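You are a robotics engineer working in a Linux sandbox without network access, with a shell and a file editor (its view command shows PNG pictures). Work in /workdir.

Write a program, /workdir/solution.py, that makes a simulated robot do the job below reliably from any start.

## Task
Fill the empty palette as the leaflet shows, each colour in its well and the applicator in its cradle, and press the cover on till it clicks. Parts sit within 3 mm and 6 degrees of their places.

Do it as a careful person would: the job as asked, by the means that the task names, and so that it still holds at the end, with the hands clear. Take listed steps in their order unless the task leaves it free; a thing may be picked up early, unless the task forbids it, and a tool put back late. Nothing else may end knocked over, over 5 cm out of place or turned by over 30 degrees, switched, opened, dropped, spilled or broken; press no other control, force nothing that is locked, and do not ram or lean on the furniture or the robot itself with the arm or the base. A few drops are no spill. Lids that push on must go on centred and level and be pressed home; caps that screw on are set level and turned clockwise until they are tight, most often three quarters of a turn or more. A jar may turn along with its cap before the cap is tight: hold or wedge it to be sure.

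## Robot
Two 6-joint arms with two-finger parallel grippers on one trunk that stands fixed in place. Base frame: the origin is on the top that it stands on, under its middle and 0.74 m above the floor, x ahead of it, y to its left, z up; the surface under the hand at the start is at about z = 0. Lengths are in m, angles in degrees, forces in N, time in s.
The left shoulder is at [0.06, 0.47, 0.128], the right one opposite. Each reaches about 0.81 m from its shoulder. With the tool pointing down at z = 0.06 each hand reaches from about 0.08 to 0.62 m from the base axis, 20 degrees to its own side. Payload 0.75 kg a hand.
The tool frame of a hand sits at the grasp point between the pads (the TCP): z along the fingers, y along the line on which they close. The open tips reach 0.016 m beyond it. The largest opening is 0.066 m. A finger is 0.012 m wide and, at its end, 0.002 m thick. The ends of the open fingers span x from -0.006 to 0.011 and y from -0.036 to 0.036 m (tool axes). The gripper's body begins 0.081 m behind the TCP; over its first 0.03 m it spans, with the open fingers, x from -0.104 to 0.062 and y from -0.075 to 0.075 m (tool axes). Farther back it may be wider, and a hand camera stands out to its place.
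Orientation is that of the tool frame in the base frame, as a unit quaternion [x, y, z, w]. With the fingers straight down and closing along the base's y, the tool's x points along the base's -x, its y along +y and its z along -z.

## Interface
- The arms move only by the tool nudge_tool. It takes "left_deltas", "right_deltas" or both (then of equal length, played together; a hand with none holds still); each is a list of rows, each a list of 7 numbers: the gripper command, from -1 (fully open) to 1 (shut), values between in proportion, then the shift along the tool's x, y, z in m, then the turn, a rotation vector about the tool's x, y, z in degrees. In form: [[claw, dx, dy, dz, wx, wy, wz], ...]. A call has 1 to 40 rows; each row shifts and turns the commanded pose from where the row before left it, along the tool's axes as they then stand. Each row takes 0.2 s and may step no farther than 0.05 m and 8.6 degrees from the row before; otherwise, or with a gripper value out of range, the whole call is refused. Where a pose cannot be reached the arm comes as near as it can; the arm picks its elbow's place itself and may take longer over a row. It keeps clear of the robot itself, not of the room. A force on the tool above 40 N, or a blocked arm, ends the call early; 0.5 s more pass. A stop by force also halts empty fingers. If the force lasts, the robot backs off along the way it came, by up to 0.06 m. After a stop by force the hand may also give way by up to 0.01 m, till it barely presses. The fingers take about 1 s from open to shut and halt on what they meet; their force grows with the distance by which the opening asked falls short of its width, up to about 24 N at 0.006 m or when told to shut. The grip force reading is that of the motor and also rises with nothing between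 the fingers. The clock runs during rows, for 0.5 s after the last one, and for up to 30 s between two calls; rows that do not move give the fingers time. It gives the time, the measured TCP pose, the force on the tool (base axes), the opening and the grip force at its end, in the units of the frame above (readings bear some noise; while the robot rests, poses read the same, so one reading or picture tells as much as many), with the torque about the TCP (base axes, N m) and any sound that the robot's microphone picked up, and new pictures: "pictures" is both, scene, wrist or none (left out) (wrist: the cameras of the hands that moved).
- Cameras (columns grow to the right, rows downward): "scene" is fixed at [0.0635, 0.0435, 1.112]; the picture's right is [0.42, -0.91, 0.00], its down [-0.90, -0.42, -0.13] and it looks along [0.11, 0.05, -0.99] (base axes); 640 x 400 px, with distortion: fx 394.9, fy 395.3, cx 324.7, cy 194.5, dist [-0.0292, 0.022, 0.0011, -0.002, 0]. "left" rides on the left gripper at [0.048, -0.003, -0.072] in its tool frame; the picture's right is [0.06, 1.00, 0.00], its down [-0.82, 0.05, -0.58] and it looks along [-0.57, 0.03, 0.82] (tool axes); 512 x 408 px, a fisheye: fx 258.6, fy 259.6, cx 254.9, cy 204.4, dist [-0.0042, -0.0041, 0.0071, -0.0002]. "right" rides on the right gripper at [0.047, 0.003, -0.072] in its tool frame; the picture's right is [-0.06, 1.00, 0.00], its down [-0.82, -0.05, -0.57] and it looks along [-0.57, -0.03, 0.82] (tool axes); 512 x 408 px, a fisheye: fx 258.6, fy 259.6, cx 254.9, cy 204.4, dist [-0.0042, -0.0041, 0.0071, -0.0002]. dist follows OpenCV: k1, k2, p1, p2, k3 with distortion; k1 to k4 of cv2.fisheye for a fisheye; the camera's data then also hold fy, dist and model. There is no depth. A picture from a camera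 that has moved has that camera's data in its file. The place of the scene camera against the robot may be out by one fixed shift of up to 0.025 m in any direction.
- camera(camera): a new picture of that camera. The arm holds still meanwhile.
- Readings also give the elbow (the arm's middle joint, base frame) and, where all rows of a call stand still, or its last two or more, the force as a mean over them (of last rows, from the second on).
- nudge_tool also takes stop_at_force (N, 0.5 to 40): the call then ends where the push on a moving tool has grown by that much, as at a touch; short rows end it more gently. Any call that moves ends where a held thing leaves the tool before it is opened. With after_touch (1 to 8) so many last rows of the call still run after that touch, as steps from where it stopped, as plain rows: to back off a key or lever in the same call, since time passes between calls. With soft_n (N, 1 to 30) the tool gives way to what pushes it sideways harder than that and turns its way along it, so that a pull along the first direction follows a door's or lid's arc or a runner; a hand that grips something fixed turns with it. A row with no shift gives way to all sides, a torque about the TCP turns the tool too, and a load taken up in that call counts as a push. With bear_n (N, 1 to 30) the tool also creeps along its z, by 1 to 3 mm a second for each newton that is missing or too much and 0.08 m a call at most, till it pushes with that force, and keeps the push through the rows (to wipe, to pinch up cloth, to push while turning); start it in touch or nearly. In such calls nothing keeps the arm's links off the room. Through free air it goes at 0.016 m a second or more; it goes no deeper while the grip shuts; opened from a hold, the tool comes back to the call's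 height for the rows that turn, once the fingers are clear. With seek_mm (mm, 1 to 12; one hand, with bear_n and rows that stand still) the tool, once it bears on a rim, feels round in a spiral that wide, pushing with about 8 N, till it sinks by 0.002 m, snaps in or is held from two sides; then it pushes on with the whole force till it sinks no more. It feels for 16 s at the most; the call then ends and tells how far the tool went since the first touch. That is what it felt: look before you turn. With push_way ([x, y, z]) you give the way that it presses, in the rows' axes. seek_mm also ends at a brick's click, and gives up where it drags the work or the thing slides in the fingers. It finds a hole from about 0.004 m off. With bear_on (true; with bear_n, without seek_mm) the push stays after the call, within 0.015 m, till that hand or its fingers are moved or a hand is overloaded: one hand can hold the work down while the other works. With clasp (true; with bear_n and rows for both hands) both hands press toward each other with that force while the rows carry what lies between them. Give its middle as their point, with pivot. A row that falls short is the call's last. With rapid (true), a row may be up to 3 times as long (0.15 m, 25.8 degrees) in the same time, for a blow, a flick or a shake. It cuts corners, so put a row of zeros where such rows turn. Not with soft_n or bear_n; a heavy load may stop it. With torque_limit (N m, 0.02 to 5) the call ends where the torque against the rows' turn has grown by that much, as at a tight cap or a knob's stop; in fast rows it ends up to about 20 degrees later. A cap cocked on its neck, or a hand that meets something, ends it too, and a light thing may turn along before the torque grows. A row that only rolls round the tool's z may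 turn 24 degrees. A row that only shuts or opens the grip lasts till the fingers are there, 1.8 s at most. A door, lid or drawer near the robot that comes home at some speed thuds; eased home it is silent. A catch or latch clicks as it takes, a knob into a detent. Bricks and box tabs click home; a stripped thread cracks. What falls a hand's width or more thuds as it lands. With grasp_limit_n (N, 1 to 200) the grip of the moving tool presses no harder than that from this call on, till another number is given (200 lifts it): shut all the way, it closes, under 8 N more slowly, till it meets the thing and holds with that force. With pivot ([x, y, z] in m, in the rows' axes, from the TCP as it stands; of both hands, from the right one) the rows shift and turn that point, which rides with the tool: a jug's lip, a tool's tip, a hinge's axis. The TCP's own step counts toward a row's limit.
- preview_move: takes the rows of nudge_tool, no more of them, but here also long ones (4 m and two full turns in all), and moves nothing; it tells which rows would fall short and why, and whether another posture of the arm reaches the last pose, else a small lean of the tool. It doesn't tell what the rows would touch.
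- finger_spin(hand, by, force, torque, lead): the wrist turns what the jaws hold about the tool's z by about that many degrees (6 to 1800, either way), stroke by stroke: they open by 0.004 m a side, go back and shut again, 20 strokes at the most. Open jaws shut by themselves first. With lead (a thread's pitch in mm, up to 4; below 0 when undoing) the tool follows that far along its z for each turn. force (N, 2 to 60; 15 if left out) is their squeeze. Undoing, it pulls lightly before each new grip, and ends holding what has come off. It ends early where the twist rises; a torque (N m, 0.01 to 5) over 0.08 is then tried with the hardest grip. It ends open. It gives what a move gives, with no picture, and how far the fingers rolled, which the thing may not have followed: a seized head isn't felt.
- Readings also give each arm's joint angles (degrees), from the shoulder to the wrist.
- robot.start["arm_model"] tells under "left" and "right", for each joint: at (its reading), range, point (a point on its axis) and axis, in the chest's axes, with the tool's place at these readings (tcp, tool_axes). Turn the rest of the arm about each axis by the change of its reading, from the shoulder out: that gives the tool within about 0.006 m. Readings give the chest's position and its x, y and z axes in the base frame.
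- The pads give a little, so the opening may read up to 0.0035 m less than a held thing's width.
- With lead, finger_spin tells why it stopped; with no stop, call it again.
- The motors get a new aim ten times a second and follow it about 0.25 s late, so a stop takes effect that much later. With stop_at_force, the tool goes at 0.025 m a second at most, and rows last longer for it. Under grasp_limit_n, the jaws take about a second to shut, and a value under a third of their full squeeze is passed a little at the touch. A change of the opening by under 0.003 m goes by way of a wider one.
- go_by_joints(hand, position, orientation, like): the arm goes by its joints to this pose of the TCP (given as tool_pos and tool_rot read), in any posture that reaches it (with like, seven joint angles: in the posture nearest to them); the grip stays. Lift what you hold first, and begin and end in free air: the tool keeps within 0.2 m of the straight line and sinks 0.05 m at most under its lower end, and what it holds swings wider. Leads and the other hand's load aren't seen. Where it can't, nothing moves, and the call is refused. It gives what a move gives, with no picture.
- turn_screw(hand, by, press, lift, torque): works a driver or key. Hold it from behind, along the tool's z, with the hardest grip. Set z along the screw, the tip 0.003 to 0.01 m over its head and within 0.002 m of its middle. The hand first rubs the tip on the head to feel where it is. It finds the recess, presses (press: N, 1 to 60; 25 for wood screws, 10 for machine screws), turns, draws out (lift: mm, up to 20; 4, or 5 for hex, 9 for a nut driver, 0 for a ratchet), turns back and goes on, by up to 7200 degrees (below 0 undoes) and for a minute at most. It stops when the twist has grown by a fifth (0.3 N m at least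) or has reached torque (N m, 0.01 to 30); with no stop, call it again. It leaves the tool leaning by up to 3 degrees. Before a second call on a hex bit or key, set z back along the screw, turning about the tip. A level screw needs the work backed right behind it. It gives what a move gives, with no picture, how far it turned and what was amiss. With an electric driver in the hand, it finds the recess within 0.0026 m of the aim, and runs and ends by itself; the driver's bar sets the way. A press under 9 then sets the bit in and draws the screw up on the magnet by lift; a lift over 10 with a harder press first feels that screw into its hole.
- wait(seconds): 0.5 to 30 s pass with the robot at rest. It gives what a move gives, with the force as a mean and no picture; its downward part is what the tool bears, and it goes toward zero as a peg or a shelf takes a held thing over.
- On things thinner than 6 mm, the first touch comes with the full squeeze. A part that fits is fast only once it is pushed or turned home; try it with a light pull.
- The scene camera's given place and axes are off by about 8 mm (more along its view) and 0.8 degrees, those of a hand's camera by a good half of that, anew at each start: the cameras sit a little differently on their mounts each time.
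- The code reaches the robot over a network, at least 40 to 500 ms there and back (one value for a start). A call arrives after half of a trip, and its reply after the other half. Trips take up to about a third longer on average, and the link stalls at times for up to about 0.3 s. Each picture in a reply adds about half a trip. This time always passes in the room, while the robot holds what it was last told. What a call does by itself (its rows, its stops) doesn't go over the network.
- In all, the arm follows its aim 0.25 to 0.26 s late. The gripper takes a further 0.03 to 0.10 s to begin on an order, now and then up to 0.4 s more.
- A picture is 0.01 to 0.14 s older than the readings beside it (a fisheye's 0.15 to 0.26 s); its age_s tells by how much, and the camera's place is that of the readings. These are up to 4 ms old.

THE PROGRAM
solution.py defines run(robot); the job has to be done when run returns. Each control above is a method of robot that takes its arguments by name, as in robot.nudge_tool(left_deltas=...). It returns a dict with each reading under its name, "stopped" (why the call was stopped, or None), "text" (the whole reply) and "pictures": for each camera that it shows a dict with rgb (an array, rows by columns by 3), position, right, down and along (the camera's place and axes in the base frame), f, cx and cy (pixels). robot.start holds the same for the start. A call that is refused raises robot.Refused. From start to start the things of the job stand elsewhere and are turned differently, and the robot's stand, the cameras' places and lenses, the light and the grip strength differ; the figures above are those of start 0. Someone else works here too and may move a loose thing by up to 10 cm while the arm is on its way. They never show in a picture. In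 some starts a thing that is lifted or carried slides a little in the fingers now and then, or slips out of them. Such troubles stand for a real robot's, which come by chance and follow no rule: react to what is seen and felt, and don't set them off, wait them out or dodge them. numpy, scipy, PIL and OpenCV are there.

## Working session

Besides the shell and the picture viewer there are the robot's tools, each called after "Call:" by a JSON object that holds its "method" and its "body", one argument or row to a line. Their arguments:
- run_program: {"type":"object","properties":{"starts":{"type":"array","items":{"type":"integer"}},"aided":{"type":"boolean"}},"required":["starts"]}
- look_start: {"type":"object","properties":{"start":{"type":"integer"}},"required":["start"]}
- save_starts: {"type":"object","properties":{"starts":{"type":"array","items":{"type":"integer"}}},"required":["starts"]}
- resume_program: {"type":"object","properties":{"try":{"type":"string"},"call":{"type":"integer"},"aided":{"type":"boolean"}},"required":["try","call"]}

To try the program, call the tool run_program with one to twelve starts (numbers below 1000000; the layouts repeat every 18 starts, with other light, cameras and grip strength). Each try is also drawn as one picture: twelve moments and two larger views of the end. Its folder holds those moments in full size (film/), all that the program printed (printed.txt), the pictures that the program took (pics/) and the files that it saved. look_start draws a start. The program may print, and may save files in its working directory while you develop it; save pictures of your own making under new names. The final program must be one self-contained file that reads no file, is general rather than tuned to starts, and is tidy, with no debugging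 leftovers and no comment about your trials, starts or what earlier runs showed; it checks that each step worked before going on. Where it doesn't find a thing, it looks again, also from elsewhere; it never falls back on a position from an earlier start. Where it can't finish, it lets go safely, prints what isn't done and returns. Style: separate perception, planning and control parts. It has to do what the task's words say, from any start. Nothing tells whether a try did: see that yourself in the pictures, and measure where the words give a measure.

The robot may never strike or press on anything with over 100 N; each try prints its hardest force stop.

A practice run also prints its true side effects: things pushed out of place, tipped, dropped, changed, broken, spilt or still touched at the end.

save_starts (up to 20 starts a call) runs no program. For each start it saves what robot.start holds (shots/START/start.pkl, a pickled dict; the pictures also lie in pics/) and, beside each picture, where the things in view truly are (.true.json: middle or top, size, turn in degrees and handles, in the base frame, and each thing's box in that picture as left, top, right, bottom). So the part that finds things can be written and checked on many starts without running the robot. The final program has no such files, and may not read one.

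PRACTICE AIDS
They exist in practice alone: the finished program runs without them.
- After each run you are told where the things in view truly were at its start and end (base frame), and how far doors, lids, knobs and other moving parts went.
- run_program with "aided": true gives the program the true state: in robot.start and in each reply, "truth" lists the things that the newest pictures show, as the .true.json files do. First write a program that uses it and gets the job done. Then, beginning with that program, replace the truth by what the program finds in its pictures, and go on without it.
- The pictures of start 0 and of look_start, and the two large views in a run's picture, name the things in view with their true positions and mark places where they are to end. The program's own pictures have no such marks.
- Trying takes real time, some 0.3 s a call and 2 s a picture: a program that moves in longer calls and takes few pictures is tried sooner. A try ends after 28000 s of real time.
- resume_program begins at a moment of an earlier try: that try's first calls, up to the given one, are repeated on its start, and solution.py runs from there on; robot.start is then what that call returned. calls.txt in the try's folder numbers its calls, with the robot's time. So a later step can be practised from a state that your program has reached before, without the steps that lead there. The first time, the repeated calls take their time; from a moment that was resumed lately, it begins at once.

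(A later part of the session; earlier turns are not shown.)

```bash
cd /workdir; cat src/a_head.py src/d_plan.py
```

```text
"""Fill an eyeshadow palette as its leaflet shows, add the applicator and press the cover on.

The arms are soft and their readings are off by centimetres, so every grasp and every placing is
steered by the hand cameras. The palette doubles as the target on which the arms are calibrated.

Parts: geometry, the kit's dimensions, perception, planning, control, the job.
Lengths are in metres; angles are in radians unless a name or comment says degrees.
"""
from dataclasses import dataclass
from functools import cached_property
from itertools import product

import cv2
import numpy as np
from scipy.optimize import linear_sum_assignment
from scipy.spatial.transform import Rotation

# ----------------------------------------------------------------------------------------------
# Geometry
# ----------------------------------------------------------------------------------------------

UP = np.array([0.0, 0.0, 1.0])
inv = np.linalg.inv
norm = np.linalg.norm


def rigid(rotation=None, position=(0, 0, 0)):
    pose = np.eye(4)
    if rotation is not None:
        left, _, right = np.linalg.svd(rotation)
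        pose[:3, :3] = left @ right
    pose[:3, 3] = position
    return pose


def twist(vector):
    """The pose with shift vector[:3] and rotation vector vector[3:]."""
    pose = np.eye(4)
    pose[:3, :3] = cv2.Rodrigues(np.array(vector[3:6], float))[0]
    pose[:3, 3] = vector[:3]
    return pose


def untwist(pose):
    return np.r_[pose[:3, 3], Rotation.from_matrix(pose[:3, :3]).as_rotvec()]


def flat(x, y, yaw, z=0.0):
    """The pose of a thing that lies level."""
    return twist([x, y, z, 0, 0, yaw])


def shifted(pose, shift):
    return twist([*shift, 0, 0, 0]) @ pose


def carry(pose, points):
    return np.asarray(points, float) @ pose[:3, :3].T + pose[:3, 3]


def gap(goal, pose):
    """Shift and rotation vector, in base axes, that lead from pose to goal."""
    turn = Rotation.from_matrix(goal[:3, :3] @ pose[:3, :3].T).as_rotvec()
    return np.r_[goal[:3, 3] - pose[:3, 3], turn]


def far_apart(pose, other):
    """Whether two sightings of a thing differ by more than the cameras' errors explain."""
    return norm(gap(pose, other) * [1, 1, 1, 0, 0, 0.05]) > 0.015


def heading(vector):
    return np.arctan2(vector[1], vector[0])


def wrap(angle, period=2 * np.pi):
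    return (angle + period / 2) % period - period / 2


def level(pose, z):
    """The pose laid flat at height z."""
    return flat(*pose[:2, 3], heading(pose[:3, 0]), z)


def unit(vectors):
    return vectors / (norm(vectors, axis=-1, keepdims=True) + 1e-12)


def ring(count):
    angles = np.arange(count) * 2 * np.pi / count
    return np.c_[np.cos(angles), np.sin(angles), np.zeros(count)]


def along(start, end, shares):
    return np.asarray(start, float) + np.outer(shares, np.subtract(end, start))


def at_height(eye, point, z):
    """Where the line of sight from eye through point meets the height z."""
    return eye + (point - eye) * (z - eye[2]) / (point[2] - eye[2])


def triangulate(first_eye, first, eye, point):
    """The place on the line of sight to point that also lies on an earlier one, near point's height."""
    apart, higher = (at_height(eye, point, z) - at_height(first_eye, first, z) for z in point[2] + np.array([0, 1]))
    slope = higher - apart
    return at_height(eye, point, point[2] - slope @ apart / (slope @ slope + 0.04))


def rectangle(half, spacing=0.003):
    """Points along the outline of a level rectangle around the origin."""
    corners = np.array([[1, 1, 0], [-1, 1, 0], [-1, -1, 0], [1, -1, 0]]) * [*half, 0]
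    return np.vstack([along(a, b, np.linspace(0, 1, int(norm(b - a) / spacing) + 1, endpoint=False))
                      for a, b in zip(corners, np.roll(corners, -1, 0))])


def beyond(pose, half, points):
    """How far points lie outside the rectangle around pose, seen from above; below zero inside."""
    outside = np.abs(carry(inv(pose), points)[..., :2]) - half
    return norm(np.maximum(outside, 0), axis=-1) + np.minimum(outside.max(-1), 0)


def jacobian(function, x, step=1e-6):
    value = function(x)
    return value, np.stack([(function(x + step * e) - value) / step for e in np.eye(len(x))], 1)


def robust_fit(residuals, spread, scales):
    """Gauss-Newton from zero with Cauchy weights, one step for each of the scales.

    spread is the prior deviation of each parameter. Gives the parameters, the residuals and
    the information matrix.
    """
    prior = np.diag(1.0 / np.square(spread))
    x = np.zeros(len(spread))
    for scale in scales:
        error, slope = jacobian(residuals, x)
        weighted = slope / (1 + (error / scale) ** 2)[:, None] / scale ** 2
        information = slope.T @ weighted + prior
        x = x - np.linalg.solve(information, weighted.T @ error + prior @ x)
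    return x, residuals(x), information


# ----------------------------------------------------------------------------------------------
# Dimensions of the kit and of the hand
# ----------------------------------------------------------------------------------------------

PAN_RADIUS, PAN_HEIGHT, POWDER_RADIUS = 0.015, 0.013, 0.0137
TRAY_FLOOR, TRAY_RIM, RIM_WIDTH = 0.004, 0.010, 0.005
PAN_TRAY_HALF, COVER_TRAY_HALF = np.array([0.125, 0.125]), np.array([0.120, 0.125])

# The looks of the shades: warmth and greenness against the palette's deck, lightness against
# the table around, and sheen.
SHADES = {
    "cream": (0.05, 0.03, 0.26, 0.04), "yellow": (1.50, 0.65, -0.25, 0.06),
    "orange": (1.45, 0.22, -0.40, 0.06), "red": (1.11, -0.74, -0.71, 0.06),
    "pink": (0.11, -0.32, 0.11, 0.05), "purple": (-0.41, -0.79, -0.46, 0.05),
    "blue": (-1.35, -0.13, -0.52, 0.05), "teal": (-1.41, 0.63, -0.46, 0.06),
    "green": (0.14, 0.77, -0.62, 0.05), "brown": (0.55, -0.06, -0.78, 0.05),
    "grey": (-0.15, -0.02, -0.09, 0.04), "black": (-0.09, -0.02, -1.23, 0.06),
    "white": (-0.13, -0.02, 0.29, 0.03), "gold": (1.58, 0.58, -0.61, 0.20)}
DECK_TINT = (0.17, 0.013)

# The palette's frame: origin under its middle, x along the rows, the cradle towards -y.
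# The wells are numbered in reading order, which is also the order of the leaflet's steps.
DECK_Z, FLOOR_Z = 0.011, 0.007
WELL_RADIUS, INLAY_RADIUS = 0.0154, 0.0138
SEATED_TOP = FLOOR_Z + PAN_HEIGHT
LATTICE = np.array([[(column - 1.5) * 0.046, 0.0103 + (1 - row) * 0.042, 0.0]
                    for row in range(-1, 4) for column in range(-1, 5)])
WELLS = LATTICE.reshape(5, 6, 3)[1:4, 1:5].reshape(12, 3)
BETWEEN_WELLS = (WELLS[[0, 1, 2, 4, 5, 6]] + WELLS[[5, 6, 7, 9, 10, 11]]) / 2
PALETTE_HALF = np.array([0.100, 0.082])
CRADLE, CRADLE_AXIS_Z = np.array([0.0, -0.0645, 0.0]), 0.0165

APPLICATOR_RADIUS, HANDLE_LENGTH, APPLICATOR_LENGTH = 0.0045, 0.078, 0.130

# The cover's frame: origin in the middle of its lower edge, x along its length.
COVER_WALL, COVER_HEIGHT, COVER_SEAT_Z = 0.003, 0.019, 0.006
KNOB_RADIUS, KNOB_TOP = 0.010, 0.040

# The leaflet leans back by LEAFLET_LEAN for each unit of height.
LEAFLET_HALF, LEAFLET_HEIGHT, LEAFLET_LEAN = 0.21, 0.265, 0.5
# Its drawing of the palette from above: where on its face, how large, and how its inks differ
# from the powders.
DRAWING_MIDDLE, DRAWING_SCALE = (0.151, 0.0685, 0.0), 0.45
PRINT_GAIN, PRINT_OFFSET = (1.5, 1.5, 1.4), (0.0, 0.01, 0.13)

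# A hand's frame is the tool frame, moved along x to the middle of the fingertips.
TIP_X, TIP_Z, TIP_HALF_WIDTH = 0.0035, 0.016, 0.0054
# The edges that bound a finger as its camera sees it: hand's frame, y counted from the pad.
FINGER_EDGES = [((-0.0069, 0.0005, 0.012), (-0.0168, 0.0034, -0.013)),
                ((-0.0032, 0.0001, TIP_Z), (0.0032, 0.0, TIP_Z)),
                ((0.0060, 0.0008, 0.0128), (0.0107, 0.0103, -0.0096))]
FINGER_OUTLINE = [(0.0054, 0, TIP_Z), (-0.0054, 0, TIP_Z), (-0.040, 0.003, -0.070),
                  (-0.030, 0.080, -0.080), (0.018, 0.080, -0.040), (0.016, 0.028, -0.026),
                  (0.013, 0.015, -0.021)]
FULL_OPENING = 0.066


# The robot's own posts on the table (x, y, radius, height), and the walls to its sides.
POSTS = [(0.0, 0.0, 0.030, 2.0), (0.0, 0.0, 0.050, 0.04),
         *[(0.06, y, *size) for y in (0.47, -0.47) for size in ((0.070, 0.20), (0.108, 0.02))]]
WALL_Y = 0.555

# ----------------------------------------------------------------------------------------------
# Planning
# ----------------------------------------------------------------------------------------------

TILTS = (-20, -10, 0, 10, 20, 30)
LONGEST_REACH = 0.594
JOINT_MARGINS = np.radians([[10, 10], [10, 3], [20, 10], [60, 60], [110, 4], [12, 12]]) * [1, -1]
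# Points on the gripper's body and on its camera, and on the fingers, in the hand's frame.
BODY = np.vstack([*(rectangle((0.083, 0.075), 0.025) + [-0.0245, 0, z] for z in (-0.081, -0.14)),
                  [(0.062, y, -0.06) for y in (-0.02, 0.02)]])
FINGERS = np.array([(x, y, TIP_Z) for x in (-0.006, 0.006) for y in (-0.035, 0, 0.035)])
WELL_RIMS = WELLS[:, None] + PAN_RADIUS * ring(8) + 0.015 * UP

# Where the hands look at the table from, and where they wait: x, y, yaw and tilt in degrees.
SURVEY = {
    "right": [(0.36, -0.10, 30, -5), (0.32, -0.20, 50, -20), (0.20, -0.20, 90, -20),
              (0.24, -0.28, 80, -20), (0.24, -0.24, 20, -20)],
    "left": [(0.40, 0.42, -40, -20), (0.40, 0.28, 0, -20), (0.36, 0.28, -60, -20), (0.16, 0.20, -40, -20),
             (0.32, 0.20, -50, -20), (0.36, 0.16, -80, -10), (0.32, 0.06, -40, -5)]}
REST = {"right": (0.30, -0.40, 0, 0), "left": (0.30, 0.40, 0, 0)}


def hand_pose(tip, yaw, tilt=0.0):
    """The hand's pose with its fingertips at tip, pointing down and by tilt towards the heading yaw."""
    rotation = (flat(0, 0, yaw) @ twist([0, 0, 0, 0, np.pi - tilt, 0]))[:3, :3]
    return rigid(rotation, tip - TIP_Z * rotation[:, 2])


def high_pose(x, y, yaw, tilt):
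    return hand_pose(np.array([x, y, 0.22]), *np.radians([yaw, tilt]))


def joint_path(calibration, side, origin, goals, step=0.04):
    """Joint readings that lead the hand through the goals, evenly in height, easing into each."""
    path, start = [], calibration.hand(side, origin)
    for goal in goals:
        end = calibration.joints(side, goal)
        count = int(max(norm(gap(goal, start)[:3]) / step, np.abs(end - origin).max() / np.radians(7.5))) + 1
        easing = [0.5, 0.22, 0.07] if count > 1 else [0.3]
        for share in np.r_[np.arange(1, count), count - np.array(easing)] / count:
            joints = origin + share * (end - origin)
            pose = calibration.hand(side, joints)
            pose[2, 3] = start[2, 3] + share * (goal[2, 3] - start[2, 3])
            path.append(calibration.joints(side, pose, joints))
        path.append(end)
        origin, start = end, goal
    return path


@dataclass(frozen=True)
class Grip:
    """Which hand holds a part, and how: see Part for depth and turn."""
    side: str
    tilt: int
    depth: float
    turn: float

    def hand(self, pose):
        tilt = np.radians(self.tilt)
        tip = carry(pose, self.depth * UP) + TIP_HALF_WIDTH * abs(np.sin(tilt)) * UP
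        return hand_pose(tip, heading(pose[:3, 0]) + self.turn, tilt)


@dataclass
class Move:
    """A part's way to its seat, turned there by spin, or to a spot where it is taken anew."""
    cost: float
    grip: Grip
    spin: float
    spot: np.ndarray = None


@dataclass
class Stance:
    """A pose of a hand at a part, and how awkward it is."""
    planner: "Planner"
    side: str
    hand: np.ndarray
    cost: float
    roll: float = 0.0

    @cached_property
    def in_reach(self):
        return all(self.planner.in_reach(self.side, shifted(self.hand, z * UP)) for z in (0, 0.06))


class Planner:
    """Chooses hands, grips, routes and places to look from."""

    def __init__(self, table):
        self.table, self.calibration = table, table.calibration
        self.failed_hands = []

    def in_reach(self, side, hand):
        chain = self.calibration.chains[side]
        if norm(chain.wrist(hand)) > LONGEST_REACH + 0.02:
            return False
        joints = self.calibration.joints(side, hand)
        low, high = (chain.limits + JOINT_MARGINS).T
        met = np.abs(gap(hand, self.calibration.hand(side, joints))).max() < 1e-4
        return met and np.all((low < joints) & (joints < high))

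    def stance(self, side, hand, part, opening, edges, field):
        """Rate a pose in which the fingers open or close around a part; wells should show in field."""
        wrist = self.calibration.chains[side].wrist(hand)
        room = self.table.room(carry(hand, BODY)) if norm(wrist) < LONGEST_REACH else 0.0
        if room < 0.004:
            return Stance(self, side, hand, np.inf)
        x, y, z = np.abs(carry(inv(hand), edges) - TIP_Z * UP).T
        tips = hand[2, 3] + TIP_Z * hand[2, 2] - TIP_HALF_WIDTH * abs(hand[2, 0])
        finger_room = np.max([x - TIP_HALF_WIDTH - 0.4 * z, y - opening / 2 - 0.002 - 0.35 * z,
                              part.width / 2 - y, 2.5 * (tips - edges[:, 2])], 0).min(initial=1.0)
        yaw = heading(-hand[:3, 0])
        roll = wrap(yaw - heading(wrist))
        cost = (0.3 * abs(roll) + 2.5 * max(0, (norm(wrist) - 0.54) / 0.05) ** 2
                + 5 * max(0, 1 - finger_room / 0.006) ** 2 + 8 * max(0, 1 - room / 0.03) ** 2)
        for failed in self.failed_hands:
            if norm(failed[:2, 3] - hand[:2, 3]) < 0.015:
                cost += 5 * max(0, 1 - abs(wrap(yaw - heading(failed[:3, 0]), np.pi)) / 0.8)
        if field is not None:
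            rims = carry(inv(shifted(hand, 0.012 * UP)) @ self.table.palette, WELL_RIMS)
            shares = field.shows(field.pixels(rims)).mean(1)
            cost += 0.25 * max(0, 5 - shares.sum()) ** 2 + 1.5 * max(0, 3 - np.sum(shares > 0.6))
        return Stance(self, side, hand, cost, roll)

    def stances(self, part, pose, grip, opening, field=None):
        """Stances at a part all round, by the hand's turn against it."""
        edges = self.table.low_edges(but=pose[:3, 3])
        edges = edges[norm(edges - pose[:3, 3], axis=1) < 0.06]
        turns = ALL_ROUND if part.turns is ALL_ROUND else part.spins
        return [self.stance(grip.side, Grip(grip.side, grip.tilt, grip.depth, turn).hand(pose),
                            part, opening, edges, field) for turn in turns]

    def transfer(self, part, source, target, held, at_hand, seating):
        """The best move straight from source, or from the grip held, to target; or None."""
        fields = {side: self.calibration.field_of_view(side, part.width) for side in SIDES if seating}
        grips = [held] if held else [Grip(*style, 0.0) for style in product(SIDES, TILTS, part.depths)]
        options = []
        for grip in grips:
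            places = self.stances(part, target, grip, part.openings[1], fields.get(grip.side))
            if all(place.cost == np.inf for place in places):
                continue
            picks = [None] if held else self.stances(part, source, grip, part.openings[0])
            extra = 1.0 * (grip.side != at_hand) + 2.0 * (grip.depth != part.depths[0]) + 6.0 * (grip.tilt > 20)
            extra += 0.12 * abs(grip.tilt - part.tilt) if seating else 0.03 * abs(grip.tilt)
            for (pick, turn), spin in product(zip(picks, [held.turn] if held else part.turns), part.spins):
                place = places[round((turn + spin) / (2 * np.pi) * len(places)) % len(places)]
                stances = [place] if held else [pick, place]
                cost = extra + sum(stance.cost for stance in stances) + 0.25 * abs(stances[0].roll - place.roll)
                options.append((cost, grip, turn, spin, stances))
        for cost, grip, turn, spin, stances in sorted(options, key=lambda option: option[0]):
            if cost < np.inf and all(stance.in_reach for stance in stances):
                return Move(cost, Grip(grip.side, grip.tilt, grip.depth, turn), spin)
        return None

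    def free_spots(self, part, near):
        """Poses at which the part could lie with room around it, those handy for both arms first."""
        table, radius = self.table, max(part.half)
        points = np.array(list(product(np.arange(0.12, 0.52, 0.02), np.arange(-0.42, 0.42, 0.02), [0.0])))
        free = norm(points[:, None, :2] - table.low_edges(but=near)[::2, :2], axis=2).min(1) > radius + 0.025
        for pose in (table.palette, table.cover):
            if pose is not None:
                free &= beyond(pose, PALETTE_HALF, points) > radius + 0.03
        reaches = [norm((points - chain.shoulder)[:, :2], axis=1) for chain in self.calibration.chains.values()]
        order = np.argsort(np.maximum(np.max(reaches, 0), 0.53) + 0.1 * norm(points - near, axis=1))
        spots = []
        for point in points[order[free[order]]]:
            if table.room([point]) > radius + 0.06 and all(norm(point - other) > 0.035 for other in spots):
                spots.append(point)
        return [part.resting(flat(*spot[:2], 0)) for spot in spots]

    def relay(self, part, source, held, at_hand):
        """The best move to a spot from which another move leads to the seat, or None."""
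        seat, best = self.table.palette @ part.place, None
        for spot in self.free_spots(part, source[:3, 3])[:12]:
            first = self.transfer(part, source, spot, held, at_hand, seating=False)
            second = first and self.transfer(part, spot, seat, None, None, seating=True)
            if second and (best is None or first.cost + second.cost < best.cost):
                best = Move(first.cost + second.cost, first.grip, first.spin, spot)
                if best.cost < 7:
                    break
        return best

    def move(self, part, source, held, at_hand):
        """The next move that brings a part towards its seat, or None."""
        direct = self.transfer(part, source, self.table.palette @ part.place, held, at_hand, seating=True)
        if direct and direct.cost < 7:
            return direct
        relay = self.relay(part, source, held, at_hand)
        return relay if relay and (direct is None or relay.cost + 1.5 < direct.cost) else direct

    def route(self, side, joints, goal, load):
        """Joint readings that lead to the hand pose goal clear of all things, with the points load in hand."""
        start, points = self.calibration.hand(side, joints), np.vstack([BODY, FINGERS, *load])
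        shoulder = self.calibration.chains[side].shoulder

        def room(hand):
            return self.table.room(carry(hand, points))

        def raised(hand, height):
            return shifted(hand, max(0.0, height - carry(hand, points)[:, 2].min()) * UP)

        def drawn_in(hand):
            out = (hand[:3, 3] - shoulder) * [1, 1, 0]
            return shifted(hand, 0.34 * unit(out) - out)

        routes = []
        for height, early, late in product((0.04, 0.07, 0.11) if load else (0.06, 0.11), (0, 1), (0, 1)):
            first, last = raised(start, height), raised(goal, height)
            stops = [start, first, *[drawn_in(first)] * early, *[drawn_in(last)] * late, last]
            stops = [stop for before, stop in zip(stops, stops[1:])
                     if min(np.abs(gap(stop, other)).max() for other in (before, goal)) > 0.003]
            path = joint_path(self.calibration, side, joints, [*stops, goal])
            routes.append((min(room(self.calibration.hand(side, step)) for step in path), path))
            if routes[-1][0] > min(0.02, room(start), room(goal)) - 0.003:
                return path
        return max(routes, key=lambda route: route[0])[1]

    def survey(self, side, repeat):
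        """Poses that show a side of the table; each repeat looks from a little elsewhere."""
        return [high_pose(x - 0.015 * min(repeat, 2), y, yaw + 12 * np.sin(2 * repeat), tilt)
                for x, y, yaw, tilt in SURVEY[side]]

    def lookouts(self, side, point, ways):
        """Poses that show a point; ways gives for each the height and the heading against the arm's."""
        out = (point - self.calibration.chains[side].shoulder) * [1, 1, 0]
        for height, turn in ways:
            for back in np.arange(0.02, 0.2, 0.02):
                tip = point * [1, 1, 0] - back * unit(out) + height * UP
                hand = hand_pose(tip, heading(out) + np.radians(turn))
                stretch = norm(self.calibration.chains[side].wrist(hand))
                if stretch < 0.585 and self.table.room(carry(hand, BODY)) > 0.03 and self.in_reach(side, hand):
                    yield hand
                    break

    def stepped_back(self, side, hand, height):
        """A pose above and, as far as there is room, behind hand: it shows the same spot at a slant."""
        behind = unit(hand[:3, 0] * [1, 1, 0])
        for back in (0.09, 0.07, 0.05, 0.03):
            pose = shifted(hand, back * behind + height * UP)
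            if (norm(self.calibration.chains[side].wrist(pose)) < LONGEST_REACH
                    and self.table.room(carry(pose, np.vstack([BODY, FINGERS]))) > 0.012 and self.in_reach(side, pose)):
                return pose
        return shifted(hand, height * UP)

    def inspections(self, side, hand, point):
        """Up to three poses, turned much like hand, that show a point at a slant from different sides."""
        yaw, options = heading(-hand[:3, 0]), []
        for turn, bearing in product(np.radians(np.arange(-90, 91, 15)), np.radians([0, -75, 75])):
            eye = carry(flat(*point[:2], yaw + turn + bearing), (-0.11, 0, 0))
            pose = hand_pose(carry(flat(*eye[:2], yaw + turn), (0.045, 0, point[2] + 0.03)), yaw + turn)
            stretch = norm(self.calibration.chains[side].wrist(pose))
            if stretch < 0.585 and self.table.room(carry(pose, np.vstack([BODY, FINGERS]))) > 0.015:
                options.append((0.02 * abs(turn) + 0.01 * abs(bearing), eye, pose))
        eyes = []
        while options and len(eyes) < 3:
            merits = [min((norm(eye - other) for other in eyes), default=0) - cost for cost, eye, _ in options]
            _, eye, pose = options.pop(np.argmax(merits))
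            if self.in_reach(side, pose):
                eyes.append(eye)
                yield pose

    def reading_poses(self):
        """Poses of the right hand that show the leaflet's drawing of the palette."""
        leaflet = self.table.leaflet
        for back, aside, tilt in ((0.06, 0, 42), (0.07, -0.04, 42), (0.08, 0.04, 45), (0.10, -0.02, 50)):
            tip = carry(leaflet, (-back, aside - DRAWING_MIDDLE[0], 0.14))
            hand = hand_pose(tip, heading(leaflet[:3, 0]), np.radians(tilt))
            if self.in_reach("right", hand):
                yield hand

    def nearer_side(self, point):
        return min(SIDES, key=lambda side: norm(point - self.calibration.chains[side].shoulder))
```

```bash
cd /workdir; cat src/e_control.py src/c_tparts.py src/b_t.py
```

```text
# ----------------------------------------------------------------------------------------------
# Control
# ----------------------------------------------------------------------------------------------

class Setback(Exception):
    """A step did not work out; it can be tried again."""


class Arm:
    """Moves one hand by true poses, making up for the play that friction gives each joint.

    A joint rests at its command plus sag, less play in the direction in which it last moved.
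    Both are learnt from the readings as the arm works.
    """
    PLAY = np.radians([0.3, 0.7, 0.55, 0.15, 0.15, 0.4])
    LEVERS = np.array([0.5, 0.5, 0.35, 0.15, 0.15, 0.08])

    def __init__(self, robot, side, calibration):
        self.robot, self.side, self.calibration = robot, side, calibration
        self.chain = calibration.chains[side]
        self.take(robot.start)
        self.command = self.joints.copy()
        self.sag, self.play, self.way = np.zeros(6), self.PLAY.copy(), np.zeros(6)
        self.claw = -1.0

    def take(self, reply):
        self.reply = reply
        read = np.radians(reply[f"{self.side}_joint angles"])[TURNING_JOINTS]
        self.joints = read + 0.25 * (self.chain.inverse(read_tool(reply, self.side), read) - read)

    @property
    def hand(self):
        return self.calibration.hand(self.side, self.joints)

    @property
    def opening(self):
        return self.reply[f"{self.side}_opening"]

    def heard(self, sound):
        return any(line.startswith("heard") and sound in line for line in self.reply["text"].splitlines())

    def send(self, commands, hold=0, **options):
        """Command these joint angles one after the other, then stand still for hold rows."""
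        rows, aim = [], self.chain.forward(self.command)
        for command in commands:
            goal = self.chain.forward(command)
            step = untwist(inv(aim) @ goal)
            count = int(max(norm(step[:3]) / 0.048, norm(step[3:]) / np.radians(8.4))) + 1
            for left in range(count, 0, -1):
                step = untwist(inv(aim) @ goal) / left
                rows.append([self.claw, *step[:3].tolist(), *np.degrees(step[3:]).tolist()])
                aim = aim @ twist(step)
        rows += [[self.claw, 0, 0, 0, 0, 0, 0]] * hold
        for first in range(0, len(rows), 40):
            extra = options if first + 40 >= len(rows) else {}
            self.take(self.robot.nudge_tool(**{f"{self.side}_deltas": rows[first:first + 40]}, **extra))
            if self.reply["stopped"]:
                self.resume()
                raise Setback(f"the {self.side} arm was stopped: {self.reply['stopped']}")
        if len(commands):
            self.command = np.array(commands[-1])

    def resume(self):
        """After a stop the robot's aim is the pose that it reads."""
        self.command, self.way = self.joints.copy(), np.zeros(6)
        self.sag = np.radians([0, 0.5, 0, 0, 0.3, 0])

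    def follow(self, path, free=True, **options):
        """Lead the joints through a list of wanted readings; free tells that nothing will be touched."""
        start, previous, way = self.joints, self.joints, self.way
        command, commands, driven = self.command, [], np.zeros(6, bool)
        for joints in path:
            moving = np.abs(joints - previous) * self.LEVERS > 0.0004
            way = np.where(moving, np.sign(joints - previous), way)
            command = np.where(moving, joints - self.sag + way * self.play, command)
            previous, driven = np.where(moving, joints, previous), driven | moving
            commands.append(command)
        self.send(commands, **options)
        if free:
            self.learn(way, driven, np.abs(self.joints - start).max() < np.radians(4))
        self.way = way

    def learn(self, way, driven, short):
        surprise = driven * (self.joints - self.command - self.sag + way * self.play)
        turned_back = short & (way == -self.way) & (self.PLAY > np.radians(0.2))
        play = np.clip(self.play - 0.25 * turned_back * way * surprise, 0.6 * self.PLAY, 2 * self.PLAY)
        self.sag += np.array([1, 1, 0.9, 0.7, 0.7, 1]) * (surprise + way * (play - self.play))
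        self.play = play

    def path(self, *goals, step=0.04):
        return joint_path(self.calibration, self.side, self.joints, goals, step)

    def go(self, goal, within, tries=3, step=0.01):
        """Bring the hand to a nearby goal through free air, to within a distance if it can."""
        for _ in range(tries):
            error = gap(goal, self.hand)
            if norm(error[:3]) < within and norm(error[3:]) < 0.008 + 5 * within:
                break
            self.follow(self.path(goal, step=step))

    def lower(self, goal):
        """Move gently towards a goal, perhaps into contact."""
        self.follow(self.path(goal, step=0.005), free=False, hold=1)

    def steady(self):
        """Take the strain off the joints, or they creep when the fingers shake the arm."""
        self.send([self.joints - self.sag])
        self.way = np.zeros(6)

    def push(self, depth):
        """Aim the hand further down, against whatever holds it up."""
        deeper = self.calibration.joints(self.side, shifted(self.hand, -depth * UP), self.joints)
        self.send([self.command + deeper - self.joints], hold=2)

    def rise(self, height):
        self.follow(self.path(shifted(self.hand, height * UP), step=0.012))

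    def view(self, path):
        """Follow a path and take a picture at rest."""
        self.follow(path, hold=2, pictures="wrist")
        return View(self.side, self.reply["pictures"][self.side], self.joints, self.opening)

    def set_opening(self, width):
        """The fingers go to this opening with the next move."""
        self.claw = float(np.clip(1 - 2 * width / FULL_OPENING, -1, 1))

    def close(self, squeeze):
        self.steady()
        self.claw = 1.0
        self.send([], hold=3, grasp_limit_n=squeeze)

    def open(self, width):
        self.steady()
        self.set_opening(width)
        self.send([], hold=2)

# ----------------------------------------------------------------------------------------------
# Perception: the parts to be fitted
# ----------------------------------------------------------------------------------------------

ALL_ROUND = np.radians(np.arange(0, 360, 15))
BOTH_WAYS = ALL_ROUND[::12]


class Part:
    """A part: how it is held, where it belongs and how it is seen.

    place     its pose in the palette's frame
    spins     turns about the vertical that leave it looking the same
    turns     headings of the hand against it
    foot      the height of its underside, and
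    depths    those of the fingertips (the best first), over the origin of its frame
    width     the opening that the fingers read when they hold it
    openings  those for taking it and for letting it go
    tilt      the hand's tilt (degrees) at which it is seated most surely
    """

    def __init__(self, table):
        self.table = table

    def outline(self, pose):
        return carry(pose, rectangle(self.half, 0.015) + self.foot * UP)

    def resting(self, pose):
        """The pose lowered onto whatever is under it."""
        return level(pose, self.table.floor(pose[:3, 3]) - self.foot)

    def hides(self, pose):
        """Points around what the part hides from the camera."""
        return self.outline(pose)


class PanPart(Part):
    spins = turns = ALL_ROUND
    half, foot, depths = (PAN_RADIUS, PAN_RADIUS), -PAN_HEIGHT, (-0.0085, -0.006)
    width, openings, squeeze, tilt = 0.0285, (0.047, 0.037), 200, -20
    pick_looks, place_looks = (0.055, 0.022), (0.021, 0.009)

    def __init__(self, table, well, shade):
        super().__init__(table)
        self.well, self.shade, self.name = well, shade, f"the {shade} pan"
        self.place = rigid(None, WELLS[well] + SEATED_TOP * UP)
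        self.pan = None

    def pose(self):
        self.pan = self.table.pan_of(self.shade)
        return None if self.pan is None else rigid(None, self.pan.top)

    def spot(self, picture):
        self.table.take_pans(picture)
        return self.pose()

    def refine(self, picture, pose):
        fitted, support = fit_disc(picture, pose)
        return fitted if support > 0.4 else None

    refine_held = refine

    def hides(self, pose):
        return carry(pose, np.vstack([PAN_RADIUS * ring(16) + z * UP for z in (0, self.foot)]))

    def see_seated(self, pictures):
        return fit_seated_disc(pictures)

    def misfit(self, pose):
        """A pan caught on the rim of its well leans, and its top is higher."""
        return max(norm(pose[:2, 3]) / 0.0025, (norm(pose[:2, 2]) / 0.08 + pose[2, 3] / 0.0011) / 2)

    def note_taken(self):
        self.table.pans = [pan for pan in self.table.pans if pan is not self.pan]

    def note_loose(self, pose):
        self.table.contents[self.well] = None
        self.table.pans.append(Pan(pose[:3, 3].copy(), self.pan.sightings))

    def note_seated(self):
        self.table.contents[self.well] = self.shade


class ApplicatorPart(Part):
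    name, place = "the applicator", rigid(None, CRADLE + CRADLE_AXIS_Z * UP)
    spins = turns = BOTH_WAYS
    half, foot, depths = (APPLICATOR_LENGTH / 2, APPLICATOR_RADIUS), -APPLICATOR_RADIUS, (-0.003,)
    width, openings, squeeze, tilt = 0.008, (0.024, 0.015), 15, -10
    pick_looks, place_looks = (0.060, 0.025), (0.022, 0.010)

    def pose(self):
        return self.table.applicator

    def spot(self, picture):
        before = self.table.applicator
        around = picture.eye if before is None else before[:3, 3]
        poses = self.table.applicators(picture, around, 0.2)
        if not poses:
            return None
        pose = min(poses, key=lambda pose: norm(pose[:3, 3] - around))
        turned = before is not None and pose[:3, 0] @ before[:3, 0] < 0
        self.table.applicator = pose @ flat(0, 0, np.pi * turned)
        return self.table.applicator

    def refine(self, picture, pose):
        return self.spot(picture)

    def refine_held(self, picture, pose):
        slide = slide_of_handle(picture, pose)
        return None if slide is None else pose @ flat(slide, 0, 0)

    def see_seated(self, pictures):
        seen = [(*pose[:2, 3], wrap(heading(pose[:3, 0]), np.pi)) for picture in pictures
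                for pose in find_handles(picture, np.zeros(3), 0.08)]
        return flat(*np.median(seen, 0)) if seen else None

    def misfit(self, pose):
        return max(norm(pose[:2, 3]) / 0.0022, abs(pose[1, 0]) / 0.04)

    def note_taken(self):
        self.table.applicator = None

    def note_loose(self, pose):
        self.table.applicator = pose

    def note_seated(self):
        self.table.applicator = self.table.palette @ self.place


class CoverPart(Part):
    name, place = "the cover", rigid(None, COVER_SEAT_Z * UP)
    spins, turns = BOTH_WAYS, ALL_ROUND
    half, foot, depths = PALETTE_HALF, 0.0, (0.024,)
    width, openings, squeeze, tilt = 0.021, (0.04, 0.04), 200, 0
    pick_looks, place_looks = (0.105, 0.045), (0.033, 0.017)

    def pose(self):
        return self.table.cover

    def spot(self, picture):
        if self.table.cover is None:
            return None
        pose = fit_cover(picture, self.table.cover, [0.03, 0.03, 0.01, 0.03, 0.03, 0.2], (0.03, 0.008, 0.004), 1)
        if pose is not None:
            self.table.cover = pose
        return pose

    def refine(self, picture, pose, way=1):
        return fit_cover(picture, pose, [0.004] * 3 + [0.03] * 3, (0.008, 0.004), way)

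    def refine_held(self, picture, pose):
        return self.refine(picture, pose, -1)

    def hides(self, pose):
        return carry(pose, KNOB_RADIUS * ring(8) + COVER_HEIGHT * UP)

    def see_seated(self, pictures):
        return fit_cover(pictures[-1], np.eye(4), [0.004] * 3 + [0.03] * 3, (0.006, 0.003), -1)

    def misfit(self, pose):
        return max(norm(pose[:3, 3]) / 0.004, norm(pose[:2, 2]) / 0.05)

    def note_taken(self):
        self.table.cover = None

    def note_loose(self, pose):
        self.table.cover = pose

    def note_seated(self):
        self.table.cover = self.table.palette @ self.place

# ----------------------------------------------------------------------------------------------
# Perception: applicator and cover
# ----------------------------------------------------------------------------------------------

def find_handles(picture, around, reach):
    """Level poses of all that looks like the applicator's pink handle, at the height of around."""
    step = 0.0005 + reach / 400
    image, valid, points = picture.chart(rigid(None, around), (reach, reach), step)
    if not valid.any():
        return []
    pink = cv2.GaussianBlur(picture.cast[1] - tint(image)[..., 1], (0, 0), 0.7)
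    patches = cv2.morphologyEx(((pink > 0.11) & valid).astype(np.uint8), cv2.MORPH_CLOSE, np.ones((3, 3)))
    count, labels, stats, _ = cv2.connectedComponentsWithStats(patches)
    poses = []
    for label in range(1, count):
        if not 3e-4 < stats[label, cv2.CC_STAT_AREA] * step ** 2 < 1.5e-3:
            continue
        patch = labels == label
        patch &= pink > 0.5 * np.percentile(pink[patch], 70)
        middle = points[patch].mean(0)
        body = points[patch] - middle
        way, across, _ = np.linalg.svd(body, full_matrices=False)[2]
        ends = np.percentile(body @ way, [1, 99])
        whole = valid[cv2.dilate(patch.astype(np.uint8), np.ones((5, 5))) > 0].all()
        if whole and np.std(body @ across) < 0.004 and abs(np.ptp(ends) / HANDLE_LENGTH - 1) < 0.15:
            pose = flat(*(middle + ends.mean() * way)[:2], heading(way), around[2])
            poses.append(pose @ flat(slide_of_handle(picture, pose) or 0.0, 0, 0))
    return poses


def slide_of_handle(picture, pose):
    """How far the applicator has slid along its length from pose, or None if its ends do not show."""
    places = np.arange(-0.065, 0.065, 0.0004)
    colours = picture.colours(carry(pose, np.outer(places, [1, 0, 0]) + APPLICATOR_RADIUS * UP))
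    pink = np.convolve(picture.cast[1] - tint(colours)[:, 1] > 0.11, np.ones(7), "same") > 3
    if not pink.any() or abs(np.ptp(places[pink]) - HANDLE_LENGTH) > 0.008:
        return None
    return places[pink][[0, -1]].mean()


def fit_cover(picture, guess, spread, reaches, way):
    """The cover's pose near guess from the inner outline of its gold frame, or None.

    The outline is sought outwards (way 1) or, past whatever shows through the lid, inwards (-1).
    """
    half = PALETTE_HALF - COVER_WALL
    outline = rectangle(half, 0.004)
    outline = outline[np.min(np.abs(outline[:, :2]) / half, 1) < 0.85]
    normals = np.sign(outline) * (np.abs(outline) > [*(half - 1e-6), 1])
    offsets = np.sum(outline * normals, 1)
    gold = 100 * tint(cv2.GaussianBlur(picture.rgb, (0, 0), 0.8))[..., 0]
    pose = guess
    for reach in reaches:
        inside = normals @ carry(inv(pose), picture.eye) < offsets
        heights = np.where(inside, 0.0, COVER_HEIGHT)
        starts, ends = (picture.pixels(carry(pose, outline + heights[:, None] * UP + end * reach * normals))
                        for end in (-way, way))
        found, valid = first_edges(picture, starts, ends, way * gold, share=0.45, floor=4.0)
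        if valid.sum() < 25:
            return None
        rays = picture.rays(found[valid])

        def misfit(x):
            met = meet_plane(pose @ twist(x), picture.eye, rays, heights[valid])
            return np.sum(met * normals[valid, :2], 1) - offsets[valid]

        x, error, _ = robust_fit(misfit, spread, np.geomspace(reach / 2, max(reach / 10, 0.0006), 5))
        pose = pose @ twist(x)
    fitting = normals[valid][np.abs(error) < 0.0015]
    expected = np.sum(picture.shows(starts) & picture.shows(ends))
    return pose if len(fitting) > 0.6 * expected and np.abs(fitting[:, :2]).sum(0).min() >= 6 else None
```

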